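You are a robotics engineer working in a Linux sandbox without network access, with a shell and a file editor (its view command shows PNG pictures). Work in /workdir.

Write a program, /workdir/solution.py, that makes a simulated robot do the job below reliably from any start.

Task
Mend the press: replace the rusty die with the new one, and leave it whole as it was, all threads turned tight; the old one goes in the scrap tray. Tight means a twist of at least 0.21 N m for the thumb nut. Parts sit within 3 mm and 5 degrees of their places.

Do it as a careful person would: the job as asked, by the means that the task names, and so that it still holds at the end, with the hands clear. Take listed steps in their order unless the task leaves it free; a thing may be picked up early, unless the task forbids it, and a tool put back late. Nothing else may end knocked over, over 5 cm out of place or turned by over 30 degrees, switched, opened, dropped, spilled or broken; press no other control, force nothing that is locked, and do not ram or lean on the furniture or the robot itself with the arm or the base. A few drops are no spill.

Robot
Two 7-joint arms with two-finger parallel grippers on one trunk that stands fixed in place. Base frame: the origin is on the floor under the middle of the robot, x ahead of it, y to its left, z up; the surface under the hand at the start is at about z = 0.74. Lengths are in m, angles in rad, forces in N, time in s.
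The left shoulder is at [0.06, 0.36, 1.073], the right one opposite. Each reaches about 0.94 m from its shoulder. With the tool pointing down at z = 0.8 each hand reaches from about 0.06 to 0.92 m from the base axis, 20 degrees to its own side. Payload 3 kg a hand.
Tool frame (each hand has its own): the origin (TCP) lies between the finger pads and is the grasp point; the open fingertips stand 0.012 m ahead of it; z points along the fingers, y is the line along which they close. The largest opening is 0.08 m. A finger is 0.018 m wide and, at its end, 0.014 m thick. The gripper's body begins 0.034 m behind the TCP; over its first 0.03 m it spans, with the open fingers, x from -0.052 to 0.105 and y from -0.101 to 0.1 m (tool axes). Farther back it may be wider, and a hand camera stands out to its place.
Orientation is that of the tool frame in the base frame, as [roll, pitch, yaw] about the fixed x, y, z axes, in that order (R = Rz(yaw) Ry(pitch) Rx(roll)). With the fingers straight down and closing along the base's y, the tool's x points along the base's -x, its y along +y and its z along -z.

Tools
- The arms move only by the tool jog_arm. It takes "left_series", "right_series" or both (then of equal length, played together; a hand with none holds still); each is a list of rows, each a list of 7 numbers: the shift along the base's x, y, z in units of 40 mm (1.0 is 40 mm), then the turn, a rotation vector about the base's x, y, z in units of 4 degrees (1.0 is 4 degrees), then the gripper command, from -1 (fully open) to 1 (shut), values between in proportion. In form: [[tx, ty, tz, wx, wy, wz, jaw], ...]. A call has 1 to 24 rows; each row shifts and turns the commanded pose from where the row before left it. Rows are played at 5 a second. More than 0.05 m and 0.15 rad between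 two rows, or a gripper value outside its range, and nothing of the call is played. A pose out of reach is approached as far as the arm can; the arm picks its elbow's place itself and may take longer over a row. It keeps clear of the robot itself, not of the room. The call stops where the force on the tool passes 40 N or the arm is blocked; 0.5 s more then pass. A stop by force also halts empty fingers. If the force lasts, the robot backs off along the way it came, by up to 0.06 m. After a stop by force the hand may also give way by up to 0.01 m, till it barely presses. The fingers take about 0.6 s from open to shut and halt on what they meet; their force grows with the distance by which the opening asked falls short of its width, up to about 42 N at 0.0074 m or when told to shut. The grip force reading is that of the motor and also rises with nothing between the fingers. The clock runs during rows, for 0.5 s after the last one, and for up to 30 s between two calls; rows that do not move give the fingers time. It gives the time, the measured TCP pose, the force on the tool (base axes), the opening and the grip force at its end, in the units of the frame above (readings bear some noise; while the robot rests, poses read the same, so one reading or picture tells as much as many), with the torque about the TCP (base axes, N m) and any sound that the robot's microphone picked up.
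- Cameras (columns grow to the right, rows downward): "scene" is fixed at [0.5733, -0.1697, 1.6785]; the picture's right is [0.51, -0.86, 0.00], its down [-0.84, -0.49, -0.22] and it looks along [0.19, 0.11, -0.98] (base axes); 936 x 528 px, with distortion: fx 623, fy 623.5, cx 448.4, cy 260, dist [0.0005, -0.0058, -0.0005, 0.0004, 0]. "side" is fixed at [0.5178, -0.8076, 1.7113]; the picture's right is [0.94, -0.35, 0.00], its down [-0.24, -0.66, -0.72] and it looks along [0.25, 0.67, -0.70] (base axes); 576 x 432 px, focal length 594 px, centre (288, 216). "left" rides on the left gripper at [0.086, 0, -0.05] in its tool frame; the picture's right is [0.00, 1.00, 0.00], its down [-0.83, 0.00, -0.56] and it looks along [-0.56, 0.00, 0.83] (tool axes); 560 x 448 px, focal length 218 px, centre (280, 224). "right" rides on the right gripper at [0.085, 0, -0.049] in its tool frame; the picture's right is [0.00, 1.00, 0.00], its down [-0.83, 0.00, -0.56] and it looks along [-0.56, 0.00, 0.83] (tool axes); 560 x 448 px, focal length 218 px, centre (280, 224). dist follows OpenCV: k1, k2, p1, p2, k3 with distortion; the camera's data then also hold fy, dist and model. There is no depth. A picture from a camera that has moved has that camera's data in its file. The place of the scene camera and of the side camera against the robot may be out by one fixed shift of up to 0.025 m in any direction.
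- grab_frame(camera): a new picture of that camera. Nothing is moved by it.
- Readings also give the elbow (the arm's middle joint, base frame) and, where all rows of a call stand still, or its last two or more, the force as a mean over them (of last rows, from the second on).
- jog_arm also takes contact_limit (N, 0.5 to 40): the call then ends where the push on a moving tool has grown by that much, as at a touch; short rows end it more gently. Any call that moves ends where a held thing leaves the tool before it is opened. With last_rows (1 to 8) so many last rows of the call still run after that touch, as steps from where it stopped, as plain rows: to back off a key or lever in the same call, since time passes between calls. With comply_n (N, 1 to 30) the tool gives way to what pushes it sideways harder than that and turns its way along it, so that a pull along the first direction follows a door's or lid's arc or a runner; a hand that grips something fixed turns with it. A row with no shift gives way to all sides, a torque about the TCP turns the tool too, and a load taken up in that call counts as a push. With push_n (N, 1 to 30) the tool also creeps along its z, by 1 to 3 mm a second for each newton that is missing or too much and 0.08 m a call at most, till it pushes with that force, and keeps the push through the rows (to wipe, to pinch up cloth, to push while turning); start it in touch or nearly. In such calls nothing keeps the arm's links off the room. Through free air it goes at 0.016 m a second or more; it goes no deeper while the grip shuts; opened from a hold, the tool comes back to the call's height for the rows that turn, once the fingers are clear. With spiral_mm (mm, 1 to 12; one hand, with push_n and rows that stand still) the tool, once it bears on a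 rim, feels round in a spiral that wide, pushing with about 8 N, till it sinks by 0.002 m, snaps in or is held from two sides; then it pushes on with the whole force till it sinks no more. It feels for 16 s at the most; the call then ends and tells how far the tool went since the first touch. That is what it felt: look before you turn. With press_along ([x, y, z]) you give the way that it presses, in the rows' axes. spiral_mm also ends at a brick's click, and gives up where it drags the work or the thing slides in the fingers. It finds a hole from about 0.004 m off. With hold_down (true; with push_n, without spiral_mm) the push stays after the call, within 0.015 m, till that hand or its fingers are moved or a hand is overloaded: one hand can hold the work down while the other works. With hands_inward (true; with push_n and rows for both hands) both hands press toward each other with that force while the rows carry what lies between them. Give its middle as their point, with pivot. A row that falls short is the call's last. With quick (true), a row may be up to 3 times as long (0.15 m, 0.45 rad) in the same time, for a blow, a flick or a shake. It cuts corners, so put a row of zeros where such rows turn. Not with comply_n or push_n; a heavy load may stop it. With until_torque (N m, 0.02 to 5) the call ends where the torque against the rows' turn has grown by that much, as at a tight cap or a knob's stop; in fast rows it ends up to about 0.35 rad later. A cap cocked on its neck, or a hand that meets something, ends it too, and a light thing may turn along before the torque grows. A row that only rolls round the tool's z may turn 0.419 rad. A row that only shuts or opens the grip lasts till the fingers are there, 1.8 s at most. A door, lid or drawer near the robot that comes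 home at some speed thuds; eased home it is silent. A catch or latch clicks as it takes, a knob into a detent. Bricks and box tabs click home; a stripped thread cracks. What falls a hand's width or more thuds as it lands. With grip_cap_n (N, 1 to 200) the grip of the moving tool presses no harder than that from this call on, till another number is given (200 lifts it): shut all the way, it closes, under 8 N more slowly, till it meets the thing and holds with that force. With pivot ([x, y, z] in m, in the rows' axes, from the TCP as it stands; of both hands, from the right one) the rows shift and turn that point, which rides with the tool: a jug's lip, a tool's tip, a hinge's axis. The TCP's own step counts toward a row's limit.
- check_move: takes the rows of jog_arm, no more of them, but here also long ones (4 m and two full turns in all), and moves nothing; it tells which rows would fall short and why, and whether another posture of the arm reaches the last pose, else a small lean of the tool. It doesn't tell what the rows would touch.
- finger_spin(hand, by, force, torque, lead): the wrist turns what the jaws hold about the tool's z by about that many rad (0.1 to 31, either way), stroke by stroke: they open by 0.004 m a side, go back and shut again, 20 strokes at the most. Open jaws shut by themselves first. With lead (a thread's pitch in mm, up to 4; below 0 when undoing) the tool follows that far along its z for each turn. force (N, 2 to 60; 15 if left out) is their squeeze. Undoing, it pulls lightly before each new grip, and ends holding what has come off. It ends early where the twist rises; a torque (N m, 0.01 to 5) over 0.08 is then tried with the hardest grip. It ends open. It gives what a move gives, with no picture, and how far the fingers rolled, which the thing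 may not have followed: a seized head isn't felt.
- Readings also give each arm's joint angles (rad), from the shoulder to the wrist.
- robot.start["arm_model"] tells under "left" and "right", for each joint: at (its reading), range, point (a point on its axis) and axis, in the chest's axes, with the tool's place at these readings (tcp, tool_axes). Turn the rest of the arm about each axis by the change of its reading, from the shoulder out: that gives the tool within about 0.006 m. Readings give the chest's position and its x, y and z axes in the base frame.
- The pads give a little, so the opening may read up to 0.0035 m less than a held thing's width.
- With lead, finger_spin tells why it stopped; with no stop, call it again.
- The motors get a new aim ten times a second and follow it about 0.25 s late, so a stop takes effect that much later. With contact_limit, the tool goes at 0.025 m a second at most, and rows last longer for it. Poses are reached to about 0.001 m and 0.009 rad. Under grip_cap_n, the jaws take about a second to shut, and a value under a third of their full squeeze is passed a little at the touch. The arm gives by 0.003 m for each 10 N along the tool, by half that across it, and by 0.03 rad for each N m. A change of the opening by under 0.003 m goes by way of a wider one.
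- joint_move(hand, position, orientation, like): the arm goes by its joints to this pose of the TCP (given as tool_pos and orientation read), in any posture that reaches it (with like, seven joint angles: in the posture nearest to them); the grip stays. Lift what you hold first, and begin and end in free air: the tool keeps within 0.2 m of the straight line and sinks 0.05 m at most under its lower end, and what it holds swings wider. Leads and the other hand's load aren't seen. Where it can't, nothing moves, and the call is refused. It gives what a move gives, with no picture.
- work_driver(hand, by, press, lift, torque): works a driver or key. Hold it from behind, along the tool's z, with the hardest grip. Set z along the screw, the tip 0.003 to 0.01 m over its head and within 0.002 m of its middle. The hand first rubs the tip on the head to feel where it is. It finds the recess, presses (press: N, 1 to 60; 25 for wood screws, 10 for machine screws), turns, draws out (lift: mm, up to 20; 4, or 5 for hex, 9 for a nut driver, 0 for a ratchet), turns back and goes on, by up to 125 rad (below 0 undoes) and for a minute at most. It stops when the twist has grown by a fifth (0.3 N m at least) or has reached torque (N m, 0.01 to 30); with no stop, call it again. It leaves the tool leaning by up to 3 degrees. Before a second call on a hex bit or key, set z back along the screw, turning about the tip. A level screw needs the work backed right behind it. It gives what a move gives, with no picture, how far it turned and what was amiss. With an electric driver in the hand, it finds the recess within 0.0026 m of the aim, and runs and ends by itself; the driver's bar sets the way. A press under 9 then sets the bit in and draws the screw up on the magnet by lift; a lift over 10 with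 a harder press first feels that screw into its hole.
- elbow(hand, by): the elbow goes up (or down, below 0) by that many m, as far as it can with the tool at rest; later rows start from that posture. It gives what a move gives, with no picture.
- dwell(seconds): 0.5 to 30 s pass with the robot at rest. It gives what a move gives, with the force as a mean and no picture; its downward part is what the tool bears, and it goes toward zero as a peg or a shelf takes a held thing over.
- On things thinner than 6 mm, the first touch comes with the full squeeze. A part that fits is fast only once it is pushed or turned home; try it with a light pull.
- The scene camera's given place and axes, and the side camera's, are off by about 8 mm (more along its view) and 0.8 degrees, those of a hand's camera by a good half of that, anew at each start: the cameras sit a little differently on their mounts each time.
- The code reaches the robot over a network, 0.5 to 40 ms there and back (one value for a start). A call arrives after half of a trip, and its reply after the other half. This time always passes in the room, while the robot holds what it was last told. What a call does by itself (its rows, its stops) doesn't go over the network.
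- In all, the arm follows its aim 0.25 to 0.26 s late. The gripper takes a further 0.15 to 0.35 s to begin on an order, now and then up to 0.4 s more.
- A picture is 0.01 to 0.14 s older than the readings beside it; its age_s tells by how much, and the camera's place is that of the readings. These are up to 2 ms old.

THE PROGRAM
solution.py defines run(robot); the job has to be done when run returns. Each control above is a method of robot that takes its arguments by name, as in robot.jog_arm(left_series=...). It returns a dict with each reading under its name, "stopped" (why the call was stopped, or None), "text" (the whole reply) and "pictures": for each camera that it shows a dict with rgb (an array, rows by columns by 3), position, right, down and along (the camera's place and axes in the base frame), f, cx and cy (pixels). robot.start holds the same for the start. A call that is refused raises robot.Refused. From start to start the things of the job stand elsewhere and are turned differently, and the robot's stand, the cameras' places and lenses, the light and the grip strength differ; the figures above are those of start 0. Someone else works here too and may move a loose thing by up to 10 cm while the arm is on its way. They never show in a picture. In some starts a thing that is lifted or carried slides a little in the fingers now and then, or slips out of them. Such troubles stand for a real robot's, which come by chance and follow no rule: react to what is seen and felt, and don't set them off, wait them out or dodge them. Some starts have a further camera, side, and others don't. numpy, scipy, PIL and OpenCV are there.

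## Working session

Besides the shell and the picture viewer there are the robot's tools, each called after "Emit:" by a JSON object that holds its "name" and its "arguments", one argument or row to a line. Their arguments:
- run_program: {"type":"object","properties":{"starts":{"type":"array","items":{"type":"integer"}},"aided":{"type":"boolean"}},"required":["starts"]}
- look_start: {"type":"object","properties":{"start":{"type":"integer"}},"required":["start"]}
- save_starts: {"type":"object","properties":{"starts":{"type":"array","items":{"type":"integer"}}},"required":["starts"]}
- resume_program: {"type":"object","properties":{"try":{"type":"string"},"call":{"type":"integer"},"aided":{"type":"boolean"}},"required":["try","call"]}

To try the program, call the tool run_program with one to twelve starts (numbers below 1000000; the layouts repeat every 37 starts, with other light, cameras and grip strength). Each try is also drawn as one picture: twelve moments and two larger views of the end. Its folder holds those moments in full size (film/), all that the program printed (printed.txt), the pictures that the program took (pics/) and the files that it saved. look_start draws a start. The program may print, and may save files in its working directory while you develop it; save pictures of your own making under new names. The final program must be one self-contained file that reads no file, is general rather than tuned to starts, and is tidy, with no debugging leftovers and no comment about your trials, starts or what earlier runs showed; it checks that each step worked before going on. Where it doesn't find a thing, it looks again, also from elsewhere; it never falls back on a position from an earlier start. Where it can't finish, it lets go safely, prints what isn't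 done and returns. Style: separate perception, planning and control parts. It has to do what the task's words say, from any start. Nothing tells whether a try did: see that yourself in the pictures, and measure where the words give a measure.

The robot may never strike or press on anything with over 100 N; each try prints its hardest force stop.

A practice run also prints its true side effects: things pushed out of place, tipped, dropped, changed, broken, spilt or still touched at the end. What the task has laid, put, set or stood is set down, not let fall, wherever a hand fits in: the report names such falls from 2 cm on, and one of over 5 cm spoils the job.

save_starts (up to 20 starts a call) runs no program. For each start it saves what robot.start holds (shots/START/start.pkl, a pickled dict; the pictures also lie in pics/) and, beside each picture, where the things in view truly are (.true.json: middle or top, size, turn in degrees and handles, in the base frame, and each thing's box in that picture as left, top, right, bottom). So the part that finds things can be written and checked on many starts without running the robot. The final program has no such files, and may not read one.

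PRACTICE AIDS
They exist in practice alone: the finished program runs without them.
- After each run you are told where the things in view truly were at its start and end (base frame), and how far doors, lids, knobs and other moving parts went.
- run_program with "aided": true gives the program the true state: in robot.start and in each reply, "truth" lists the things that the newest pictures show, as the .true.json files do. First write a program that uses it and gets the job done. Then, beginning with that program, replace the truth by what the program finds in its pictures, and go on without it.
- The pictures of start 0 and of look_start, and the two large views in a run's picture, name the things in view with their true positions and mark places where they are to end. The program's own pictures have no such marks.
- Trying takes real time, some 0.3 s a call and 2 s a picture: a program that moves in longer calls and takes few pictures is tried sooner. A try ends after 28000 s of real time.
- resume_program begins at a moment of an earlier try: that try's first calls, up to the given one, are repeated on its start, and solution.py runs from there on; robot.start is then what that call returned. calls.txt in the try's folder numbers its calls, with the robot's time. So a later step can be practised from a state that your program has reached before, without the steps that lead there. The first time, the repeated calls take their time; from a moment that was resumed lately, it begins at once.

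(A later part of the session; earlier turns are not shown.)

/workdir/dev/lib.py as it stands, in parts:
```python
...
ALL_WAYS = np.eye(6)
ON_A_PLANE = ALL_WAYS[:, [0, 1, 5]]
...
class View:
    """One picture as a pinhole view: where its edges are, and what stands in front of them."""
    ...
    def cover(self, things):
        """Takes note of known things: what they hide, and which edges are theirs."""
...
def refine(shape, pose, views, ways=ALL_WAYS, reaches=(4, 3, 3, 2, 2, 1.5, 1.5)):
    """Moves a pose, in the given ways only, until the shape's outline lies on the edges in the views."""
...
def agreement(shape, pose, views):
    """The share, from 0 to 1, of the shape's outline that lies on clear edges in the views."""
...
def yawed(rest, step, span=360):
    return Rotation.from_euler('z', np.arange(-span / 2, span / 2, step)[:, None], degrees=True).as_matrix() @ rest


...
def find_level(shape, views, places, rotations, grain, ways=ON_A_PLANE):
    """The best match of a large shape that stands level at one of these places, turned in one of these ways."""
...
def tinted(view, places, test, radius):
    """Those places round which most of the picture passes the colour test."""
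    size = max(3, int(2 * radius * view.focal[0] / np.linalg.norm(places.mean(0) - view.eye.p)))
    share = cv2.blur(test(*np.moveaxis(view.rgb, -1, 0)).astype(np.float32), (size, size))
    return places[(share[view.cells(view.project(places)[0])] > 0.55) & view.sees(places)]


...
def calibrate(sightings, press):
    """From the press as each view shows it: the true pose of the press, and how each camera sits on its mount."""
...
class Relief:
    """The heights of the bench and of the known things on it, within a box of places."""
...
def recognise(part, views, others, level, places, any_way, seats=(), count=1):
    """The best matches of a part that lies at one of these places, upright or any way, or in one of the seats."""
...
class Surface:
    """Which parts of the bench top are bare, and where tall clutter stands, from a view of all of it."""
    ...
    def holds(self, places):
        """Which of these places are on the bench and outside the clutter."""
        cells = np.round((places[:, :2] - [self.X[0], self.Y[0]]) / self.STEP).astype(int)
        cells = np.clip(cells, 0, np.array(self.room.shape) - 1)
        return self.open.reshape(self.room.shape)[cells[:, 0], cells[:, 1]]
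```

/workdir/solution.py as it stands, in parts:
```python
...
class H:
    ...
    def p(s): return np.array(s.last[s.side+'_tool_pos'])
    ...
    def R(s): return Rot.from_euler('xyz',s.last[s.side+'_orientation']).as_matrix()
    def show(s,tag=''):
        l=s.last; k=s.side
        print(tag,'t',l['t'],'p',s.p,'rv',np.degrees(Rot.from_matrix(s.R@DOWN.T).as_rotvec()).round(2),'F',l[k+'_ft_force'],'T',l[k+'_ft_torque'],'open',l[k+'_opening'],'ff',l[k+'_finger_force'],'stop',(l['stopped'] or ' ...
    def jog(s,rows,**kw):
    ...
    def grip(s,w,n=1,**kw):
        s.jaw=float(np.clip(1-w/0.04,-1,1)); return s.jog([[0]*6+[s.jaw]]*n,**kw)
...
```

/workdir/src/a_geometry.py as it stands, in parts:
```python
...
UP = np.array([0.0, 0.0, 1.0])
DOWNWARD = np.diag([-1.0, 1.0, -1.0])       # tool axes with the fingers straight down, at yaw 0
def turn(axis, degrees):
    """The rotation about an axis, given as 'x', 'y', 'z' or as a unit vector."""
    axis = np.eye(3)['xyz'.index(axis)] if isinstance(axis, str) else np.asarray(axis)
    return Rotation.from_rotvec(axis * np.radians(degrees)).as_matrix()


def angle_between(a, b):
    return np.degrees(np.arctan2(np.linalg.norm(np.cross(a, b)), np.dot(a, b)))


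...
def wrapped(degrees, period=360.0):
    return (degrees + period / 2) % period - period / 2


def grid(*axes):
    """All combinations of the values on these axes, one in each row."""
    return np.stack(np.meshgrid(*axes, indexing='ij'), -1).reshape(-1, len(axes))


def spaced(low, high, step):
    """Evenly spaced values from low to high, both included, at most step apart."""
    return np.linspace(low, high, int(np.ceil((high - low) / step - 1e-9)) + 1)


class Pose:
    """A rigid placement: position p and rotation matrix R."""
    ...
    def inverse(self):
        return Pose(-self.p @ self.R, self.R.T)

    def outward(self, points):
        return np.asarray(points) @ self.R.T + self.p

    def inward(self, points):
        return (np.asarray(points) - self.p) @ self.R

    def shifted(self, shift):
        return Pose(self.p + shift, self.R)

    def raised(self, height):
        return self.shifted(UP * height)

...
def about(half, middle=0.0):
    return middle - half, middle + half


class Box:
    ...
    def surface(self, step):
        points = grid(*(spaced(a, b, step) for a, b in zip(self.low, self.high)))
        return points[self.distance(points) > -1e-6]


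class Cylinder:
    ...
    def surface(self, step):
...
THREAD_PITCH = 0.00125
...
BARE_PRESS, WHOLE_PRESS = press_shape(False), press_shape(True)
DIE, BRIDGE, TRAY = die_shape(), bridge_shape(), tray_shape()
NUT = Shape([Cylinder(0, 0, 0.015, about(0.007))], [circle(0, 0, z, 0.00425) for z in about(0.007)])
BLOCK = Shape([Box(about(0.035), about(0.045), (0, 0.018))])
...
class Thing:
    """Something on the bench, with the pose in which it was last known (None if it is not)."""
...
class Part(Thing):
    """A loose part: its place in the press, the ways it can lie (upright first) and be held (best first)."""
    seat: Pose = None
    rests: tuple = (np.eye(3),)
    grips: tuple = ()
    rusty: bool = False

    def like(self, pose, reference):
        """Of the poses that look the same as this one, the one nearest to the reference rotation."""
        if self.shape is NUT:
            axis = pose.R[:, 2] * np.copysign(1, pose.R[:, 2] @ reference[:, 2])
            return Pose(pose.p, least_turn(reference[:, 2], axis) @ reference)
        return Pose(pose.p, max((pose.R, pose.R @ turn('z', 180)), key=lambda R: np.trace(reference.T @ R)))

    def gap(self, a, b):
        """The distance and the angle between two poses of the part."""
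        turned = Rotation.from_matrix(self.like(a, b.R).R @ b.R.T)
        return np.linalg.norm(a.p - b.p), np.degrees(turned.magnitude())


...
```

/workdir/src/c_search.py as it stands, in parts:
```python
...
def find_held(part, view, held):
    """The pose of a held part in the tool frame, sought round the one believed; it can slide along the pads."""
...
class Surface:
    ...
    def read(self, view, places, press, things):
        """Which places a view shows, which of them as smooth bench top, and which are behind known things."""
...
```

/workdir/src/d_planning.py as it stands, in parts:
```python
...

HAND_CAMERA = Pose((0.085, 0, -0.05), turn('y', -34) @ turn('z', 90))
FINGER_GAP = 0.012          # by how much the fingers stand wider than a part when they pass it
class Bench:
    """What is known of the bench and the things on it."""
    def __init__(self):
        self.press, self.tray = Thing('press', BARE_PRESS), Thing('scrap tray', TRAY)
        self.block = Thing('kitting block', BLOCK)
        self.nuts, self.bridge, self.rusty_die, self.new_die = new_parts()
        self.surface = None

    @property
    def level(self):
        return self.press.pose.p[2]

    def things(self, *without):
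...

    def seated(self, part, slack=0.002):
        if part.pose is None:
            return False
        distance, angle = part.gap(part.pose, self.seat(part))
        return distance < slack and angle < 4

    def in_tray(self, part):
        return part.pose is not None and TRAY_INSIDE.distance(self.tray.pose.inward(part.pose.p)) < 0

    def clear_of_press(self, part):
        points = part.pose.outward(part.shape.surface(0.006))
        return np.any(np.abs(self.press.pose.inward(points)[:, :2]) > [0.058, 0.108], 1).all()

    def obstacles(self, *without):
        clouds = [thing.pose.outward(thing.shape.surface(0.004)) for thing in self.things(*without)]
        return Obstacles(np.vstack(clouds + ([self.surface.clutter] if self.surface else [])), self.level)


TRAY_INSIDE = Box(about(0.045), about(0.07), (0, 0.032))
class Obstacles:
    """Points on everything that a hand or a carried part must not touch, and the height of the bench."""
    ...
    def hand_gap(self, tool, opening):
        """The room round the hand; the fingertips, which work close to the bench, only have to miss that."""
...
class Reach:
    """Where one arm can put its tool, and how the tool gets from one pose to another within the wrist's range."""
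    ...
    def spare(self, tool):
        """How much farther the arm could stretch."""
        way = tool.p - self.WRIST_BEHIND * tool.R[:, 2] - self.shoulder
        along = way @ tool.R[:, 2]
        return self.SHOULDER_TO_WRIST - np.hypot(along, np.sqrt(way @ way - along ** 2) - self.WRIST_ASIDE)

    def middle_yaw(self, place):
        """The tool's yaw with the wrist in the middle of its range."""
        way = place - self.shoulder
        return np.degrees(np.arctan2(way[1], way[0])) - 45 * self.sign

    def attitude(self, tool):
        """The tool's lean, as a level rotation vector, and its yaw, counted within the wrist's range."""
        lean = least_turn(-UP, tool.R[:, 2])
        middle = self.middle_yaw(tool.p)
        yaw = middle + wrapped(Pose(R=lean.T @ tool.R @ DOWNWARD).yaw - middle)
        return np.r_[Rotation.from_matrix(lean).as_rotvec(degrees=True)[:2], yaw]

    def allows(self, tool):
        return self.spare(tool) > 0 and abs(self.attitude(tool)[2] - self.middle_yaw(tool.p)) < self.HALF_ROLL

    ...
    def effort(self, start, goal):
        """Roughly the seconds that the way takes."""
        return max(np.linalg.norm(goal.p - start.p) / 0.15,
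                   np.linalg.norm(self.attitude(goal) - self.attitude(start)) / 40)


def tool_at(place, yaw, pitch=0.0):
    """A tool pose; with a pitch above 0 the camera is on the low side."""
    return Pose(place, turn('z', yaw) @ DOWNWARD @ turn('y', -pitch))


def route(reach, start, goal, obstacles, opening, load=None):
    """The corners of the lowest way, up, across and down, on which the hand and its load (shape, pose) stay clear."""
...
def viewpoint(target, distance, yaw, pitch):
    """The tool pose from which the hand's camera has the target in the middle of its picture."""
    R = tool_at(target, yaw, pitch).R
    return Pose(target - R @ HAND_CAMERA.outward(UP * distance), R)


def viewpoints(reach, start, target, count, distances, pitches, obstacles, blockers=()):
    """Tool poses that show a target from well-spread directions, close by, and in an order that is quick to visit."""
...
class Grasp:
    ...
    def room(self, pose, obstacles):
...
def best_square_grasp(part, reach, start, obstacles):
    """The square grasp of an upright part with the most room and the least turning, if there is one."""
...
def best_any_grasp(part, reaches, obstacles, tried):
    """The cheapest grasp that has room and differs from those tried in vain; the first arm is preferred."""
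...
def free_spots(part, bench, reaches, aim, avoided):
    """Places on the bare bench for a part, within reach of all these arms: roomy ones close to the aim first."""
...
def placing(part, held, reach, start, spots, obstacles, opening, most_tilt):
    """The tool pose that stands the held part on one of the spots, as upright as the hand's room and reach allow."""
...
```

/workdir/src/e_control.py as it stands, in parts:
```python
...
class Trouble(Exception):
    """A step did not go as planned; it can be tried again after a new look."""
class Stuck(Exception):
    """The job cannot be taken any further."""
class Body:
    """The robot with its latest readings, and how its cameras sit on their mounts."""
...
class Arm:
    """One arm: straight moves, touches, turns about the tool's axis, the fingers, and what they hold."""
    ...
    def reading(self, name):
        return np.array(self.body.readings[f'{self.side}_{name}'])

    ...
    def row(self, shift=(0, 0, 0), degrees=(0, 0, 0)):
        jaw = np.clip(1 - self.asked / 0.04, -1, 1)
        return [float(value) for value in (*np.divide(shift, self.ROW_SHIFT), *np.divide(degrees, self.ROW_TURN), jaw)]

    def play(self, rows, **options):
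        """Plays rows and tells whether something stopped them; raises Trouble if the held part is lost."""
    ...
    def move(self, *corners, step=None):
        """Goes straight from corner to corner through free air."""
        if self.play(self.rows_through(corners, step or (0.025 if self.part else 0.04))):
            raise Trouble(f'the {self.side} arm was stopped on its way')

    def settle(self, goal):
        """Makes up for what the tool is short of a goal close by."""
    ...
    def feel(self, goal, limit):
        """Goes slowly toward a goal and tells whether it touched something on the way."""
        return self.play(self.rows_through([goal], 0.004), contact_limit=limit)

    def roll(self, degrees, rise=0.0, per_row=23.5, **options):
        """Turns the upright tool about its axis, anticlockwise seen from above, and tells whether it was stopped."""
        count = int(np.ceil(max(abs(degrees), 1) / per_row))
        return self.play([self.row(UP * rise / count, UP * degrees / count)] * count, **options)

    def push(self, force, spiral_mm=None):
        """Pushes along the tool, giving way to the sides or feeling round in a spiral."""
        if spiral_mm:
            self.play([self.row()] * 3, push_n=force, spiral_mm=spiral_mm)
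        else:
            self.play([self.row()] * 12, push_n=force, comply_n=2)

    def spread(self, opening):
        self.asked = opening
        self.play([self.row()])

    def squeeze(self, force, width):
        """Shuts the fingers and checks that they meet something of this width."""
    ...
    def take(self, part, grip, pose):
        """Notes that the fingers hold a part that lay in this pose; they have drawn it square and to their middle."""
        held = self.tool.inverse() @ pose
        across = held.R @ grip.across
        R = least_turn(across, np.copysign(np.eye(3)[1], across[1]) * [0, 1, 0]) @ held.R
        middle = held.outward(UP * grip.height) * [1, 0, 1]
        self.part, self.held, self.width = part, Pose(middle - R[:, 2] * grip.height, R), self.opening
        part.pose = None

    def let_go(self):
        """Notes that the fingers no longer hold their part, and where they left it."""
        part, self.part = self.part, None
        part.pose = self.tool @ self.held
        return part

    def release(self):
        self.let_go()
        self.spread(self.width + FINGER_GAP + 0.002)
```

```bash
cd /workdir/src && python3 - <<'E'
s=open('d_planning.py').read()
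s=s.replace('''        self.surface = None

    @property
    def level(self):
        return self.press.pose.p[2]
''','''        self.level, self.surface = ROUGH_LEVEL, None
''')
s=s.replace('''HAND_CAMERA = Pose''','''ROUGH_LEVEL = 0.74
HAND_CAMERA = Pose''')
s=s.replace('''        return Obstacles(np.vstack(clouds + ([self.surface.clutter] if self.surface else [])), self.level)''','''        return Obstacles(np.vstack([*clouds, self.surface.clutter if self.surface else np.zeros((0, 3))]), self.level)''')
s=s.replace('''    def seated(self, part, slack=0.002):
        if part.pose is None:
            return False
        distance, angle = part.gap(part.pose, self.seat(part))
        return distance < slack and angle < 4

    def in_tray(self, part):
        return part.pose is not None and TRAY_INSIDE.distance(self.tray.pose.inward(part.pose.p)) < 0
''','''    def in_line(self, part, height=0.02):
        """Whether a part is square over its seat, and at most so high above it."""
        seat = self.seat(part)
        return (np.linalg.norm((part.pose.p - seat.p)[:2]) < 0.002 and abs(part.pose.p[2] - seat.p[2]) < height
                and part.gap(part.pose, seat)[1] < (8 if part.shape is NUT else 4))

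    def seated(self, part):
        return part.sure and self.in_line(part, 0.002)

    def in_tray(self, part):
        return part.sure and TRAY_INSIDE.distance(self.tray.pose.inward(part.pose.p)) < 0
''')
s=s.replace('''        return np.any(np.abs(self.press.pose.inward(points)[:, :2]) > [0.058, 0.108], 1).all()''','''        return part.sure and np.any(np.abs(self.press.pose.inward(points)[:, :2]) > [0.052, 0.102], 1).all()''')
open('d_planning.py','w').write(s)
s=open('a_geometry.py').read()
s=s.replace('''    rusty: bool = False
''','''    rusty: bool = False
    sure: bool = False          # whether the pose is good enough to act on without a closer look
''')
open('a_geometry.py','w').write(s)
s=open('e_control.py').read()
s=s.replace("        part.pose = None\n","        part.pose, part.sure = None, False\n")
open('e_control.py','w').write(s)
E
cat > f_job.py <<'E'

# ========================================================================================= the job

GOOD_MATCH, FAIR_MATCH = 0.5, 0.35


class Crew:
    """Both arms at the bench: only one at a time is out, and its ways lead over the things on the bench."""

    def __init__(self, robot):
        self.body, self.bench = Body(robot), Bench()
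        self.arms = {side: Arm(self.body, side) for side in ('left', 'right')}

    def nearest_arm(self, place):
        return min(self.arms.values(), key=lambda arm: np.linalg.norm(place - arm.reach.shoulder))

    def travel(self, arm, goal, opening=None):
        for other in self.arms.values():
            if other is not arm:
                self.send_home(other)
        self.follow_route(arm, goal, opening)

    def send_home(self, arm):
        if np.linalg.norm(arm.tool.p - arm.reach.home.p) > 0.02:
            self.follow_route(arm, arm.reach.home, 0.08)

    def follow_route(self, arm, goal, opening):
        load = (arm.part.shape, arm.held) if arm.part else None
        if opening and not load:
            arm.asked = opening
        widest = arm.opening if load else max(arm.opening, arm.asked)
        arm.move(*route(arm.reach, arm.tool, goal, self.bench.obstacles(), widest, load))


class Lookout:
    """Takes the cameras to where they can see, and enters what they find in the model of the bench."""

    def __init__(self, crew):
        self.crew, self.bench, self.body = crew, crew.bench, crew.body

    def area(self, step, height=0.0, middle=(0.74, 0.0), half=(0.24, 0.55)):
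        return grid(*(spaced(*about(h, m), step) for h, m in zip(half, middle)), [self.bench.level + height])

    def look_from(self, arm, tool):
        self.crew.travel(arm, tool, 0.08)
        return arm.view()

    def overview(self, shift=0.0):
        """Pictures of the whole bench by camera name: from each hand, and from the fixed cameras with the arms away."""
        views = {}
        for side, arm in self.crew.arms.items():
            target = np.array([0.79 - shift, arm.reach.sign * (0.14 + 2 * shift), self.bench.level])
            views[side] = self.look_from(arm, viewpoint(target, 0.36, -500 * shift * arm.reach.sign, -12))
            self.crew.send_home(arm)
        views.update({camera: self.body.view(camera) for camera in ('scene', 'side')})
        return {camera: view for camera, view in views.items() if view}

    def survey(self):
        """Finds the press, learns from it how the cameras sit, then finds the other things and the free room."""
        for shift in (0.0, 0.05, 0.09):
            views = self.overview(shift)
            if self.find_press(views) and self.measure_press(views) and self.find_tray(list(views.values())):
                self.map_bench(views)
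                return
        raise Stuck('the press or the scrap tray is not to be seen')

    def find_press(self, views):
        for view in views.values():
            view.cover([])
            places = tinted(view, self.area(0.006, 0.02), is_dark, 0.03) - UP * 0.02
            match = len(places) and find_level(WHOLE_PRESS, [view], places, yawed(np.eye(3), 5, 180), 0.006)
            if match and match.score > GOOD_MATCH:
                self.place_press(match.pose)
                return True
        return False

    def place_press(self, pose):
        bench = self.bench
        bench.press.pose, bench.level = pose, pose.p[2]
        for part in (*bench.nuts, bench.bridge, bench.rusty_die):
            part.pose, part.sure = bench.seat(part), True

    def measure_press(self, overviews):
        """Views the press from all round with each hand, which gives its exact pose and the cameras' mounts."""
        bench, rough = self.bench, self.bench.press.pose
        views = list(overviews.items())
        for side, arm in self.crew.arms.items():
            tour = viewpoints(arm.reach, arm.tool, rough.p + UP * 0.04, 4, np.arange(0.17, 0.33, 0.02),
                              (-30, 0, 20), Obstacles(self.room_to_look(rough), bench.level))
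            views += [(side, self.look_from(arm, tool)) for tool in tour]
        places = self.area(0.004, 0, rough.p[:2], (0.044, 0.044))
        matches = [find_level(WHOLE_PRESS, [view], places, yawed(rough.R, 2, 10), 0.004, ALL_WAYS) for _, view in views]
        sightings = [(camera, view, match.pose) for (camera, view), match in zip(views, matches)
                     if match.score > 0.9 * GOOD_MATCH]
        if min(sum(camera == side for camera, _, _ in sightings) for side in self.crew.arms) < 3:
            return False
        pose, mounts, misfit = calibrate(sightings, rough)
        if misfit > 1.0:
            return False
        self.body.mounts.update(mounts)
        for camera, view in views:
            view.eye = view.reported @ self.body.mounts[camera]
        self.place_press(pose)
        return True

    @staticmethod
    def room_to_look(press):
        """Obstacles to assume before the bench is mapped: the press, low things round it and tall ones behind."""
        low = grid(spaced(-0.15, 0.2, 0.01), spaced(-0.4, 0.4, 0.01), [0.05]) + press.p
        tall = grid([0.19], spaced(-0.4, 0.4, 0.01), spaced(0.05, 0.25, 0.01)) + press.p
        return np.vstack([press.outward(WHOLE_PRESS.surface(0.004)) + UP * 0.01, low, tall])

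    def find_by_tint(self, thing, views, test, radius):
        """Seeks a level thing of one colour and tells whether it was found."""
        for view in views:
            view.cover(self.bench.things(thing))
        places = np.unique(np.vstack([tinted(view, self.area(0.005), test, radius) for view in views]), axis=0)
        match = len(places) and find_level(thing.shape, views, places, yawed(np.eye(3), 6, 180), 0.005)
        if match and match.score > 0.9 * GOOD_MATCH:
            thing.pose = match.pose
            return True
        return False

    def find_tray(self, views):
        return self.find_by_tint(self.bench.tray, views, is_red, 0.035)

    def map_bench(self, views):
        bench = self.bench
        from_above = [view for camera, view in views.items() if camera != 'side']
        self.find_by_tint(bench.block, from_above, is_dark, 0.028)
        bench.surface = Surface(from_above, bench.press.pose, bench.things())
        leads = self.leads(bench.new_die, from_above, False)
        bench.new_die.pose = leads[0] if leads else None

    def leads(self, part, views, any_way):
        """The likeliest poses of a part anywhere on the bench."""
        places = self.area(0.004, 0.015)
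        matches = recognise(part, views, self.bench.things(part), self.bench.level,
                            places[self.bench.surface.holds(places)], any_way, count=3)
        return [match.pose for match in matches if match.score > 0.6 * FAIR_MATCH]

    def locate(self, part):
        """Makes sure of a part's pose: close by where it was last known, and failing that all over the bench."""
        if part.sure or (part.pose is not None and self.close_in(part, part.pose.p)):
            return
        for shift in (0.0, 0.05, 0.09):
            views = [view for camera, view in self.overview(shift).items() if camera != 'side']
            if any(self.close_in(part, lead.p) for lead in self.leads(part, views, True)):
                return
        raise Stuck(f'the {part.name} is not to be seen')

    def close_in(self, part, place):
        """Seeks a part round a place in close views from several sides, and tells whether it was found."""
        bench = self.bench
        others, obstacles = bench.things(part), bench.obstacles()
        lifts = np.arange(0, 0.011, 0.002) if part.shape is NUT else (0, 0.008)
        seats = [bench.seat(part).raised(lift) for lift in lifts]
        for count in (2, 3):
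            arm = self.crew.nearest_arm(place)
            place = np.r_[place[:2], min(place[2], bench.level + 0.04)]
            nearest = 0.19 if part.shape is BRIDGE else 0.14
            tour = viewpoints(arm.reach, arm.tool, place, count, np.arange(nearest, 0.34, 0.02), (-20, 0), obstacles,
                              others)
            views = [self.look_from(arm, tool) for tool in tour]
            places = self.area(0.004, 0.015, place[:2], (0.12, 0.12))
            matches = recognise(part, views, others, bench.level, places[bench.surface.holds(places)], True, seats)
            if not matches or matches[0].score < FAIR_MATCH:
                return False
            pose = matches[0].pose
            if matches[0].score > GOOD_MATCH and (count > 2 or np.linalg.norm((pose.p - place)[:2]) < 0.05):
                part.pose, part.sure = part.like(pose, bench.press.pose.R), True
                return True
            place = pose.p
        return False

    def confirm(self, arm, part):
        """Checks in one picture that a part is still as it was known, and sharpens its pose."""
        view, others = arm.view(), self.bench.things(part)
        view.cover(others)
        match = settle_match(part, part.pose, [view], Relief(others, self.bench.level, part.pose.p[None]))
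        distance, angle = part.gap(match.pose, part.pose)
        if match.score < 0.9 * GOOD_MATCH or distance > 0.004 or angle > 6:
            part.sure = False
            raise Trouble(f'the {part.name} is not where it was')
        part.pose, part.sure = part.like(match.pose, part.pose.R), True

    def confirm_tray(self, arm):
        """Checks in one picture that the tray is where it was known; if not, seeks it."""
        view, tray = arm.view(), self.bench.tray
        view.cover(self.bench.things(tray) + [Thing('load', arm.part.shape, arm.tool @ arm.held)])
        pose = refine(TRAY, tray.pose, [view], ON_A_PLANE, (8, 6, 4, 3, 2, 2))
        if agreement(TRAY, pose, [view]) > 0.9 * GOOD_MATCH and np.linalg.norm(pose.p - tray.pose.p) < 0.008:
            return True
        self.crew.travel(arm, viewpoint(tray.pose.p, 0.3, arm.reach.middle_yaw(tray.pose.p) + 45 * arm.reach.sign, 0))
        if not self.find_tray([arm.view()]):
            raise Trouble('the scrap tray is not where it was')
        return False

    def check_hold(self, arm):
        """Looks how the part sits in the fingers, and tells whether it has slid."""
        match = find_held(arm.part, arm.view(), arm.held)
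        distance, angle = arm.part.gap(match.pose, arm.held)
        if match.score > FAIR_MATCH and (distance > 0.001 or angle > 2.5):
            arm.held = match.pose
            return True
        return False


class Handler:
    """Picks parts up and sets them down on the bench or in the tray."""
    CARRYING_GRIP = 40

    def __init__(self, crew, lookout):
        self.crew, self.bench, self.lookout = crew, crew.bench, lookout
        self.vain_grasps, self.taken_spots = [], []

    def straddle(self, arm, tool, way_in=UP):
        """Brings the open fingers down on either side of a part."""
        above = tool.shifted(way_in * 0.028)
        arm.settle(above)
        if arm.feel(tool, 5) and np.linalg.norm(arm.tool.p - tool.p) > 0.003:
            arm.move(above)
            raise Trouble('the hand met something on its way to a grasp')
        arm.settle(tool)

    def pick(self, part, grasp):
        arm = self.crew.arms[grasp.reach.side]
        way_in = grasp.way_in(part.pose)
        self.crew.travel(arm, (part.pose @ grasp.tool).shifted(way_in * 0.05), grasp.opening)
        if not self.bench.seated(part):
            self.lookout.confirm(arm, part)
        tool, part.sure = part.pose @ grasp.tool, False
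        self.vain_grasps.append(tool)
        self.straddle(arm, tool, way_in)
        arm.squeeze(self.CARRYING_GRIP, grasp.grip.width)
        self.vain_grasps.pop()
        clear = 0.058 if part.shape is BRIDGE and self.bench.in_line(part) else 0.03
        arm.take(part, grasp.grip, part.pose)
        arm.move(arm.tool.raised(clear), step=0.008)
        return arm

    def set_down(self, arm, spots, most_tilt=180, check=None):
        """Stands the held part on one of the spots, lets go once it is felt to bear, and tells whether that was done."""
        part, obstacles = arm.part, self.bench.obstacles()
        for hold_seen in (False, True):
            tool = placing(part, arm.held, arm.reach, arm.tool, spots, obstacles, arm.width + 0.014, most_tilt)
            if tool is None:
                return False
            self.crew.travel(arm, tool.raised(0.03))
            if not hold_seen and check and not check(arm):
                return False
            if hold_seen or not self.lookout.check_hold(arm):
                break
        arm.move(tool.raised(0.012), step=0.01)
        if not arm.feel(tool.raised(-0.008), 3) or arm.tool.p[2] > tool.p[2] + 0.008:
            self.taken_spots.append(tool.p)
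            raise Trouble(f'the {part.name} did not meet the bench at its height')
        arm.release()
        arm.move(arm.tool.raised(0.045), step=0.015)
        part.pose = part.like(part.pose, self.bench.press.pose.R)
        if part.pose.tilt < 4:
            part.pose = Pose(np.r_[part.pose.p[:2], spots[0][2] - part.shape.low[2]], turn('z', part.pose.yaw))
            part.sure = True
        return True

    def park(self, arm, next_arm=None):
        """Sets the held part down in front of the press: out of the way, or where the next arm can take it."""
        press, part = self.bench.press.pose.p, arm.part
        if next_arm in (None, arm):
            aside = {NUT: 0.2, BRIDGE: 0.08, DIE: 0.0}[part.shape]
            aim, reaches = np.array([press[0] - 0.13, arm.tool.p[1] + arm.reach.sign * aside]), [arm.reach]
        else:
            aim, reaches = np.array([press[0] - 0.13, 0.0]), [arm.reach, next_arm.reach]
        if not self.set_down(arm, free_spots(part, self.bench, reaches, aim, self.taken_spots)):
            raise Trouble(f'there is no room to set the {part.name} down')

    def any_grasp(self, part, arm):
        arms = sorted(self.crew.arms.values(), key=lambda other: other is not arm)
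        return best_any_grasp(part, [other.reach for other in arms], self.bench.obstacles(part), self.vain_grasps)

    def restage(self, part, arm):
        """Takes a part however it can be taken and stands it, as upright as one move allows, in this arm's reach."""
        grasp = self.any_grasp(part, arm)
        if grasp is None and not self.vain_grasps:
            raise Stuck(f'the {part.name} lies where no hand can take it')
        if grasp is None:
            self.vain_grasps, part.sure = [], False
            raise Trouble(f'no grasp of the {part.name} has worked')
        self.park(self.pick(part, grasp), arm)

    def fetch(self, part, arm):
        """Gets a part into this arm's fingers with a square grasp."""
        for _ in range(5):
            self.lookout.locate(part)
            grasp = best_square_grasp(part, arm.reach, arm.tool, self.bench.obstacles(part))
            if grasp and not any(np.linalg.norm((part.pose @ grasp.tool).p - tool.p) < 0.003
                                 for tool in self.vain_grasps):
                self.pick(part, grasp)
                return
            self.restage(part, arm)
        raise Trouble(f'the {part.name} does not come to stand upright')

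    def recover(self):
        """After trouble: sets down what the hands hold, and lifts them out of the work."""
        for arm in self.crew.arms.values():
            if arm.tool.p[2] > self.bench.level + 0.2 and not arm.part:
                continue
            if not arm.part and arm.asked == 0:
                arm.spread(max(arm.opening, arm.width or 0) + FINGER_GAP)
            arm.move(arm.tool.raised(0.06 if arm.part else 0.04), step=0.01)
            if arm.part:
                self.park(arm)


class Fitter:
    """Puts parts into the press, and turns the nuts off and on."""
    STROKE, TURNING_GRIP, TIGHTENING_GRIP, TIGHT = 280, 20, 32, 0.21
    NUT_OPENING, THREAD_START = 0.041, 0.009

    def __init__(self, crew, lookout, handler):
        self.crew, self.bench, self.lookout, self.handler = crew, crew.bench, lookout, handler

    def arm_for(self, part):
        return self.crew.nearest_arm(self.bench.seat(part).p)

    def line_up(self, arm, height):
        """Holds the part square at a height over its seat and gives the tool's pose with the part seated."""
        part, seat = arm.part, self.bench.seat(arm.part)
        yaws = range(-180, 180, 10) if part.shape is NUT else (0, 180)
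        seats = [Pose(seat.p, seat.R @ turn('z', yaw)) for yaw in yaws]
        seats = [seat for seat in seats if arm.reach.allows(seat @ arm.held.inverse())]
        if not seats:
            raise Trouble(f'the arm cannot bring the {part.name} to its seat as it is held')
        seat = min(seats, key=lambda seat: arm.reach.effort(arm.tool, seat @ arm.held.inverse()))
        self.crew.travel(arm, (seat @ arm.held.inverse()).raised(height))
        slid = self.lookout.check_hold(arm)
        tool = seat @ arm.held.inverse()
        if slid and (angle_between(tool.R[:, 2], -UP) > 12 or not arm.reach.allows(tool)
                     or self.bench.obstacles().hand_gap(tool, arm.width + 0.008) < 0.0005):
            raise Trouble(f'the {part.name} has slid too far in the fingers')
        return tool

    def insert(self, arm, tool, entry, force, slack):
        """Lowers the held part from its entry height; where it catches, eases it in with a push, then a spiral."""
        def short():
            return arm.tool.p[2] - tool.p[2] > slack

        arm.settle(tool.raised(entry))
        touched = arm.feel(tool.raised(-0.004), force)
        for spiral_mm in (None, 4, None):
            if short():
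                arm.push(force, spiral_mm)
                touched = True
        if short() or not touched:
            raise Trouble(f'the {arm.part.name} does not go into its place')

    def fit(self, part):
        """Puts the die into its pocket or the bridge on its posts, and looks that it is seated."""
        arm = self.arm_for(part)
        self.handler.fetch(part, arm)
        hover, entry = (0.06, 0.058) if part.shape is BRIDGE else (0.07, 0.016)
        self.insert(arm, self.line_up(arm, hover), entry, 10, 0.003)
        arm.release()
        arm.move(arm.tool.raised(0.075), step=0.015)
        part.pose = self.bench.seat(part)
        self.lookout.confirm(arm, part)

    def nut_tool(self, arm, nut, height, end):
        """The tool's pose on a nut at a height over its seat, at the one or the other end of the wrist's stroke."""
        place = self.bench.seat(nut).p + UP * (height + nut.grips[0].back)
        return tool_at(place, arm.reach.middle_yaw(place) + end * self.STROKE / 2)

    def reach_for_nut(self, arm, tool):
        self.crew.travel(arm, tool.raised(0.04), self.NUT_OPENING)
        self.handler.straddle(arm, tool)

    def regrip(self, arm, tool, force):
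        if arm.asked != self.NUT_OPENING:
            arm.spread(self.NUT_OPENING)
        back = arm.reach.attitude(tool)[2] - arm.yaw
        if abs(back) > 5:
            arm.roll(back)
        arm.settle(tool)
        arm.squeeze(force, 2 * NUT.high[0])

    @staticmethod
    def comes_away(arm):
        """Pulls lightly at the gripped nut and tells whether it follows."""
        before = arm.tool.p[2]
        arm.play([arm.row(UP * 0.003)])
        if arm.tool.p[2] - before > 0.0018:
            return True
        arm.play([arm.row(UP * -0.003)])
        return False

    def unscrew(self, nut):
        """Turns a nut off its stud and parks it."""
        arm = self.arm_for(nut)
        height, nut.sure = max(0.0, nut.pose.p[2] - self.bench.seat(nut).p[2]), False
        self.reach_for_nut(arm, self.nut_tool(arm, nut, height, -1))
        lead = THREAD_PITCH * self.STROKE / 360
        for stroke in range(14):
            self.regrip(arm, self.nut_tool(arm, nut, height, -1), self.TURNING_GRIP if stroke else self.TIGHTENING_GRIP)
            if arm.roll(self.STROKE, lead, quick=True):
                raise Trouble(f'the {nut.name} does not turn')
            height = min(height + lead, self.THREAD_START)
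            if height > 0.005 and self.comes_away(arm):
                break
        else:
            raise Trouble(f'the {nut.name} does not come off')
        arm.squeeze(self.handler.CARRYING_GRIP, 2 * NUT.high[0])
        arm.take(nut, nut.grips[0], Pose(arm.tool.p - UP * nut.grips[0].back, arm.tool.R @ DOWNWARD @ turn('z', 90)))
        arm.move(arm.tool.raised(0.02), step=0.006)
        self.handler.park(arm)

    def put_on_stud(self, nut):
        arm = self.arm_for(nut)
        self.handler.fetch(nut, arm)
        self.insert(arm, self.line_up(arm, 0.024).raised(self.THREAD_START), 0.012, 5, 0.003)
        arm.let_go()
        arm.spread(self.NUT_OPENING)
        nut.pose = self.bench.seat(nut).raised(min(nut.pose.p[2] - self.bench.seat(nut).p[2], self.THREAD_START))

    def run_down(self, arm, nut):
        """Turns a nut down its stud until it resists, and gives how high over its seat it should then be."""
        height = max(0.0, nut.pose.p[2] - self.bench.seat(nut).p[2])
        lead = THREAD_PITCH * self.STROKE / 360
        for stroke in range(14):
            self.regrip(arm, self.nut_tool(arm, nut, height, 1), self.TURNING_GRIP)
            if height > self.THREAD_START - 0.002:
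                arm.play([arm.row(UP * -0.0008)])
            before = arm.yaw
            stopped = arm.roll(-self.STROKE, -lead, quick=True, until_torque=0.12)
            height = max(0.0, height - THREAD_PITCH * (before - arm.yaw) / 360)
            if stopped:
                return height
            if stroke == 1 and self.comes_away(arm):
                raise Trouble(f'the thread of the {nut.name} does not catch')
        raise Trouble(f'the {nut.name} does not come to bear')

    def tighten(self, arm, nut):
        """Turns a seated nut on until the pads slip on it, and checks the twist that it has taken."""
        for force in (self.TIGHTENING_GRIP, 1.4 * self.TIGHTENING_GRIP):
            self.regrip(arm, self.nut_tool(arm, nut, 0, 1), force)
            twists = []
            while len(twists) < 8 and not arm.roll(-16, per_row=4):
                twists.append(arm.reading('ft_torque')[2])
            if sum(twist > 1.25 * self.TIGHT for twist in twists) >= 2:
                return
        raise Trouble(f'the {nut.name} does not take the twist')

    def screw_on(self, nut):
        """Puts a nut on its stud, runs it down, tightens it and looks that it is seated."""
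        arm = self.arm_for(nut)
        self.lookout.locate(nut)
        if self.bench.in_line(nut):
            self.reach_for_nut(arm, self.nut_tool(arm, nut, max(0.0, nut.pose.p[2] - self.bench.seat(nut).p[2]), 1))
        else:
            self.put_on_stud(nut)
        nut.sure = False
        if self.run_down(arm, nut) > 0.0025:
            self.handler.recover()
            self.lookout.locate(nut)
            if not self.bench.seated(nut):
                self.unscrew(nut)
                raise Trouble(f'the {nut.name} bound on its thread')
            self.reach_for_nut(arm, self.nut_tool(arm, nut, 0, 1))
        self.tighten(arm, nut)
        arm.spread(self.NUT_OPENING)
        arm.move(arm.tool.raised(0.05), step=0.015)
        nut.pose = self.bench.seat(nut)
        self.lookout.confirm(arm, nut)


class Job:
    """The stages of the repair, each repeated from a new look until it is seen to be done."""
    TRIES = 8

    def __init__(self, robot):
        self.crew = Crew(robot)
        self.bench, self.lookout = self.crew.bench, Lookout(self.crew)
        self.handler = Handler(self.crew, self.lookout)
        self.fitter = Fitter(self.crew, self.lookout, self.handler)

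    def stages(self):
        bench, bind = self.bench, functools.partial
        return [('survey the bench', self.survey),
                *((f'take the {nut.name} off', bind(self.take_off, nut)) for nut in bench.nuts),
                ('take the bridge off', bind(self.take_off, bench.bridge)),
                ('put the rusty die in the scrap tray', self.scrap),
                ('fit the new die', bind(self.put_back, bench.new_die)),
                ('put the bridge back', bind(self.put_back, bench.bridge)),
                *((f'screw the {nut.name} on tight', bind(self.fasten, nut)) for nut in bench.nuts)]

    def survey(self):
        self.lookout.survey()
        return True

    def take_off(self, part):
        bench, arm = self.bench, self.fitter.arm_for(part)
        self.lookout.locate(part)
        if bench.in_line(part) and part.shape is NUT:
            self.fitter.unscrew(part)
        elif bench.in_line(part):
            self.handler.park(self.handler.pick(part, best_square_grasp(part, arm.reach, arm.tool, bench.obstacles(part))))
        elif not bench.clear_of_press(part):
            self.handler.restage(part, arm)
        return bench.clear_of_press(part)

    def scrap(self):
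        bench, die = self.bench, self.bench.rusty_die
        self.lookout.locate(die)
        if not bench.in_tray(die):
            tray_arm = self.crew.nearest_arm(bench.tray.pose.p)
            arm = self.fitter.arm_for(die) if bench.in_line(die) else tray_arm
            grasp = best_square_grasp(die, arm.reach, arm.tool, bench.obstacles(die)) or self.handler.any_grasp(die, arm)
            arm = self.handler.pick(die, grasp)
            for _ in range(2):
                spots = bench.tray.pose.outward(grid([0, -0.02, 0.02], [0, -0.035, 0.035], [0.004]))
                if self.handler.set_down(arm, list(spots), 180 if arm is tray_arm else 12, self.lookout.confirm_tray):
                    die.sure = False
                    self.lookout.locate(die)
                    break
            else:
                self.handler.park(arm, self.crew.nearest_arm(bench.tray.pose.p))
        return bench.in_tray(die)

    def put_back(self, part):
        self.lookout.locate(part)
        if not self.bench.seated(part):
            self.fitter.fit(part)
        return self.bench.seated(part)

    def fasten(self, nut):
        self.fitter.screw_on(nut)
        return self.bench.seated(nut)

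    def achieve(self, stage):
        for _ in range(self.TRIES):
            try:
                if stage():
                    return
            except Trouble as trouble:
                print(f'Trouble: {trouble}.')
                self.recover()
        raise Stuck('the same stage went wrong again and again')

    def recover(self):
        for _ in range(3):
            try:
                return self.handler.recover()
            except Trouble as trouble:
                print(f'Trouble: {trouble}.')
        raise Stuck('the hands do not come free')

    def withdraw(self):
        for arm in self.crew.arms.values():
            self.crew.send_home(arm)

    def run(self):
        stages = self.stages()
        try:
            while stages:
                self.achieve(stages[0][1])
                stages.pop(0)
            print('Done: the new die is in, both nuts are tight, and the rusty die is in the scrap tray.')
        except Stuck as reason:
            print(f'Stopped, because {reason}. Not done: {"; ".join(name for name, _ in stages)}.')
        self.withdraw()


def run(robot):
    Job(robot).run()
E
cat > ../dev/hook.py <<'E'


# ---------------------------------------------------------------- development logging (not shipped)
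import time as _time, pickle as _pickle, traceback as _tb, os as _os
np.set_printoptions(precision=4, suppress=True, linewidth=170)
_S = dict(n=0, truth={}, body=None, dump=0, all=[])
_LOG = open('log.txt', 'w', buffering=1)
def _log(*a):
    b = _S['body']; print('[%d %.0fs]' % (_S['n'], b.readings['t'] if b else 0), *a, file=_LOG)
_print = print
def print(*a, **k):
    _print(*a, **k)
    if 'file' not in k: _log('PRINT', *a)
def _note(r):
    t = r.get('truth')
    if t is not None and r.get('pictures'):
        _S['all'] = t['things'] if isinstance(t, dict) else t
class _Proxy:
    def __init__(s, r): s._r = r; s.start = r.start; s.Refused = r.Refused; _note(r.start)
    def __getattr__(s, name):
        def call(**k):
            r = getattr(s._r, name)(**k); _S['n'] += 1; _note(r)
            ex = [l for l in r['text'].split('\n') if l and not l.startswith(('left_', 'right_', 'chest', 't:', 'right joints', 'left joints'))]
            if name != 'grab_frame':
                side = 'left' if 'left_series' in k else 'right'
                opts = {a: b for a, b in k.items() if 'series' not in a}
                _print('[%d %.1f]' % (_S['n'], r['t']), name, side[0], len(k.get(side + '_series', [])), opts or '', r[side + '_tool_pos'], r[side + '_ft_force'], r[side + '_ft_torque'], r[side + '_opening'], r[side + '_finger_force'], ' | '.join(ex)[:330], file=_CALLS)
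                if (r['stopped'] and 'contact_limit' not in k and 'until_torque' not in k) or any(w in r['text'] for w in ('out of reach', 'thud', 'crack', 'left the')): _log('  NOTE', name, opts, ' | '.join(ex)[:260])
            return r
        return call
_CALLS = open('moves.txt', 'w', buffering=1)
def _err(thing, pose):
    name = {'bridge': 'punch bridge'}.get(thing.name, 'thumb nut' if 'nut' in thing.name else thing.name)
    c = [x for x in _S['all'] if x['name'] == name]
    if pose is None: return 'none'
    mid = pose.outward((thing.shape.low + thing.shape.high) / 2)
    s = '%s yaw %.1f tilt %.1f' % (mid, pose.yaw, pose.tilt)
    if not c: return s
    x = min(c, key=lambda x: np.linalg.norm(mid - x['centre']))
    return s + ' ERR %s yaw %.1f (true tilt %s)' % (((mid - x['centre']) * 1000).round(1), wrapped(pose.yaw - x['yaw'] - 90, 180) if 'nut' not in name else 0, x['tilt'])
def _wrap(owner, name, show, dump=False):
    space = globals() if owner is None else None
    f = space[name] if space else getattr(owner, name)
    def g(*a, **k):
        t = _time.time(); r = f(*a, **k)
        _log(name, show(r, *a, **k), '(%.1fs)' % (_time.time() - t) if _time.time() - t > 0.5 and owner is None else '')
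        return r
    if space: space[name] = g
    else: setattr(owner, name, g)
_vi = View.__init__
def _view_init(s, picture, mount=Pose(), hand=None):
    _vi(s, picture, mount, hand); s.n = _S['n']
    rec = dict(n=s.n, mount=(mount.p, mount.R), hand=None if hand is None else (hand.pose.p, hand.pose.R, hand.shape.solids[3].low[1] * 2), truth=_S['all'])
    _pickle.dump(rec, open('v%04d.pkl' % s.n, 'wb'))
View.__init__ = _view_init
def _dump(kind, part, views, others, **extra):
    _S['dump'] += 1
    _pickle.dump(dict(kind=kind, part=part.name, views=[(v.n, v.eye.p, v.eye.R) for v in views], others=[(t.name, t.pose.p, t.pose.R) for t in others], truth=_S['all'], **extra), open('q%04d_%s.pkl' % (_S['n'], kind), 'wb'))
    return ''
_wrap(None, 'recognise', lambda r, part, views, others, level, places, any_way, seats=(), count=1: _dump('rec', part, views, others, level=level, places=places.astype('f4'), any_way=any_way, seats=[(s.p, s.R) for s in seats], count=count) + '%s %s ' % (part.name, [v.n for v in views]) + ' ; '.join('%.2f %s' % (m.score, _err(part, m.pose)) for m in r))
_wrap(None, 'find_held', lambda r, part, view, held: _dump('held', part, [view], [], held=(held.p, held.R)) + '%s %.2f d %s ang %.1f %s' % (part.name, r.score, ((r.pose.p - held.p) * 1000).round(1), part.gap(r.pose, held)[1], _err(part, view.hand.pose @ r.pose)))
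_wrap(None, 'calibrate', lambda r, sightings, press: 'n %d press %s yaw %.2f misfit %.2f ' % (len(sightings), r[0].p, r[0].yaw, r[2]) + ' '.join('%s %s %s' % (c, (m.p * 1000).round(1), Rotation.from_matrix(m.R).as_rotvec(True).round(1)) for c, m in r[1].items()))
_wrap(None, 'find_level', lambda r, shape, views, places, *a, **k: '%s %s n %d %.2f %s %.1f' % ({WHOLE_PRESS: 'press', TRAY: 'tray', BLOCK: 'block'}[shape], [v.n for v in views], len(places), r.score, r.pose.p, r.pose.yaw))
_wrap(None, 'best_any_grasp', lambda r, part, reaches, obstacles, tried: None if r is None else '%s %s w %.3f att %s room %.4f spare %.3f' % (part.name, r.reach.side, r.grip.width, r.reach.attitude(part.pose @ r.tool).round(), r.room(part.pose, obstacles), r.reach.spare(part.pose @ r.tool)))
_wrap(None, 'placing', lambda r, part, held, reach, *a: None if r is None else '%s %s att %s tilt %.0f' % (part.name, r.p, reach.attitude(r).round(), part.like(r @ held, np.eye(3)).tilt))
_sm = settle_match
_cf = Lookout.confirm
def _confirm(s, arm, part):
    global settle_match
    def sm(part, pose, views, relief):
        m = _sm(part, pose, views, relief); d, a = part.gap(m.pose, pose)
        _dump('confirm', part, views, s.bench.things(part), pose=(pose.p, pose.R), level=s.bench.level)
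        _log('confirm', part.name, '%.2f gap %.1f mm %.1f deg' % (m.score, d * 1000, a), _err(part, m.pose)); return m
    settle_match = sm
    try: return _cf(s, arm, part)
    finally: settle_match = _sm
Lookout.confirm = _confirm
_ach = Job.achieve
def _achieve(s, stage):
    _log('=====', getattr(stage, 'func', stage).__name__, [a.name for a in getattr(stage, 'args', [])], 'real %.0f' % (_time.time() - _S['t0']))
    _pickle.dump(_state(s), open('state%04d.pkl' % _S['n'], 'wb'))
    return _ach(s, stage)
Job.achieve = _achieve
def _state(job):
    b = job.bench
    return dict(mounts={c: (m.p, m.R) for c, m in job.crew.body.mounts.items()}, level=b.level, surface=None if b.surface is None else b.surface.__dict__,
                things={t.name: (t.pose.p, t.pose.R, getattr(t, 'sure', None)) for t in b.things()}, asked={k: a.asked for k, a in job.crew.arms.items()})
def _restore(job, st):
    b = job.bench; b.level = st['level']; job.crew.body.mounts.update({c: Pose(*m) for c, m in st['mounts'].items()})
    b.surface = Surface.__new__(Surface); b.surface.__dict__.update(st['surface'])
    for t in [b.press, b.tray, b.block, *b.nuts, b.bridge, b.rusty_die, b.new_die]:
        if t.name in st['things']: p, R, t.sure = st['things'][t.name]; t.pose = Pose(p, R)
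    for k, a in job.crew.arms.items(): a.asked = st['asked'][k]
def run(robot):
    _S['t0'] = _time.time()
    job = Job(_Proxy(robot)); _S['body'] = job.crew.body
    if RESUME: _restore(job, _pickle.load(open(RESUME, 'rb')))
    if STAGES:
        st = job.stages(); job.stages = lambda: [st[i] for i in STAGES]
    try: (EXPERIMENT or Job.run)(job)
    except Exception: _log(_tb.format_exc()); _print(_tb.format_exc()[-700:])
    _log('END real %.0f' % (_time.time() - _S['t0']))
RESUME = STAGES = EXPERIMENT = None
E
cat > ../build.sh <<'E'
#!/bin/bash
# build.sh final | dev [extra python lines]
cd /workdir
cat src/[a-f]_*.py > dev/lib.py
if [ "$1" = final ]; then cp dev/lib.py solution.py; else cat dev/lib.py dev/hook.py > solution.py; echo "$2" >> solution.py; fi
python3 -m py_compile solution.py && wc -l dev/lib.py
E
chmod +x ../build.sh; cd ..; ./build.sh dev; python3 - <<'E'
import sys,time; sys.path.insert(0,'/workdir/dev')
from lib import *
np.set_printoptions(precision=3,suppress=True)
for yc in (-0.215,-0.015,0.085):
  P=Pose((0.768,yc,0.74)); ob=Obstacles(Lookout.room_to_look(P),0.74)
  for side in ('left','right'):
    r=Reach(side); t=time.time()
    tour=viewpoints(r,r.home,P.p+UP*0.04,4,np.arange(0.17,0.33,0.02),(-30,0,20),ob)
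    print(yc,side,round(time.time()-t,1),[(r.attitude(t).round().tolist(),round(float(np.linalg.norm(t.outward(HAND_CAMERA.p)-P.p-UP*.04)),2)) for t in tour])
for s in (0,0.05,0.09):
    t=viewpoint(np.array([0.79-s,0.14+2*s,.74]),0.36,-500*s,-12); print(t.p,Reach('left').spare(t))
E
```

```text
1765 dev/lib.py
-0.215 left 0.0 [([2.0, -20.0, 6.0], 0.25), ([-8.0, -18.0, -24.0], 0.19), ([-16.0, -12.0, -54.0], 0.19), ([-12.0, -27.0, -204.0], 0.17)]
-0.215 right 0.1 [([27.0, 13.0, -63.0], 0.17), ([9.0, -18.0, 27.0], 0.17), ([-29.0, -6.0, 102.0], 0.17), ([6.0, -29.0, 192.0], 0.17)]
-0.015 left 0.1 [([9.0, -29.0, -163.0], 0.17), ([-19.0, -6.0, -73.0], 0.17), ([0.0, 0.0, -13.0], 0.17), ([11.0, -17.0, 32.0], 0.17)]
-0.015 right 0.1 [([27.0, 13.0, -64.0], 0.17), ([-11.0, -17.0, -34.0], 0.17), ([19.0, -7.0, 71.0], 0.17), ([-10.0, -28.0, 161.0], 0.17)]
0.085 left 0.1 [([-28.0, 11.0, 69.0], 0.17), ([0.0, 0.0, 39.0], 0.17), ([-18.0, -8.0, -66.0], 0.17), ([12.0, -27.0, -156.0], 0.17)]
0.085 right 0.1 [([-9.0, -18.0, -28.0], 0.17), ([18.0, -9.0, 62.0], 0.17), ([-14.0, -27.0, 152.0], 0.17), ([16.0, -25.0, 212.0], 0.19)]
[0.728 0.14  1.007] 0.038252880986740845
[0.684 0.266 1.007] 0.10814356673894876
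[0.656 0.364 1.007] 0.15348810859537187
```

Emit:
{"name": "run_program", "arguments": {
  "starts": [1],
  "aided": true
}}

```text
start 1: the program ran to its end; ended at 204 s after 116 calls; force stops 0; side effects: former nut1 is still touched; picture: runs/016_start1/film.png
truly, at the start (base frame, m): new die middle [0.699, -0.163, 0.753], turned 63.0 degrees; punch bridge middle [0.768, -0.015, 0.807], turned -90.0 degrees; thumb nut middle [0.768, 0.043, 0.815], turned -90.0 degrees; thumb nut middle [0.768, -0.073, 0.815], turned -90.0 degrees; rusty die middle [0.768, -0.015, 0.765], turned -90.0 degrees; former scrap top [0.828, 0.255, 0.744], turned -90.0 degrees; kitting block middle [0.818, -0.265, 0.749], turned -90.0 degrees
truly, at the end (base frame, m): new die middle [0.699, -0.163, 0.753], turned 63.0 degrees; punch bridge middle [0.768, -0.015, 0.807], turned -90.0 degrees; thumb nut middle [0.768, 0.043, 0.815], turned -90.0 degrees; thumb nut middle [0.42, -0.481, 1.025], turned 144.0 degrees; rusty die middle [0.768, -0.015, 0.765], turned -90.0 degrees; former scrap top [0.828, 0.255, 0.744], turned -90.0 degrees
Trouble: the right thumb nut did not meet the bench at its height.
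Trouble: the right thumb nut did not meet the bench at its height.
Trouble: the right thumb nut did not meet the bench at its height.
Trouble: the right thumb nut did not meet the bench at its height.
Stopped, because the hands do not come free. Not done: take the right thumb nut off; take the left thumb nut off; take the bridge off; put the rusty die in the scrap tray; fit the new die; put the bridge back; screw the right thumb nut on tight; screw the left thumb nut on tight.
```

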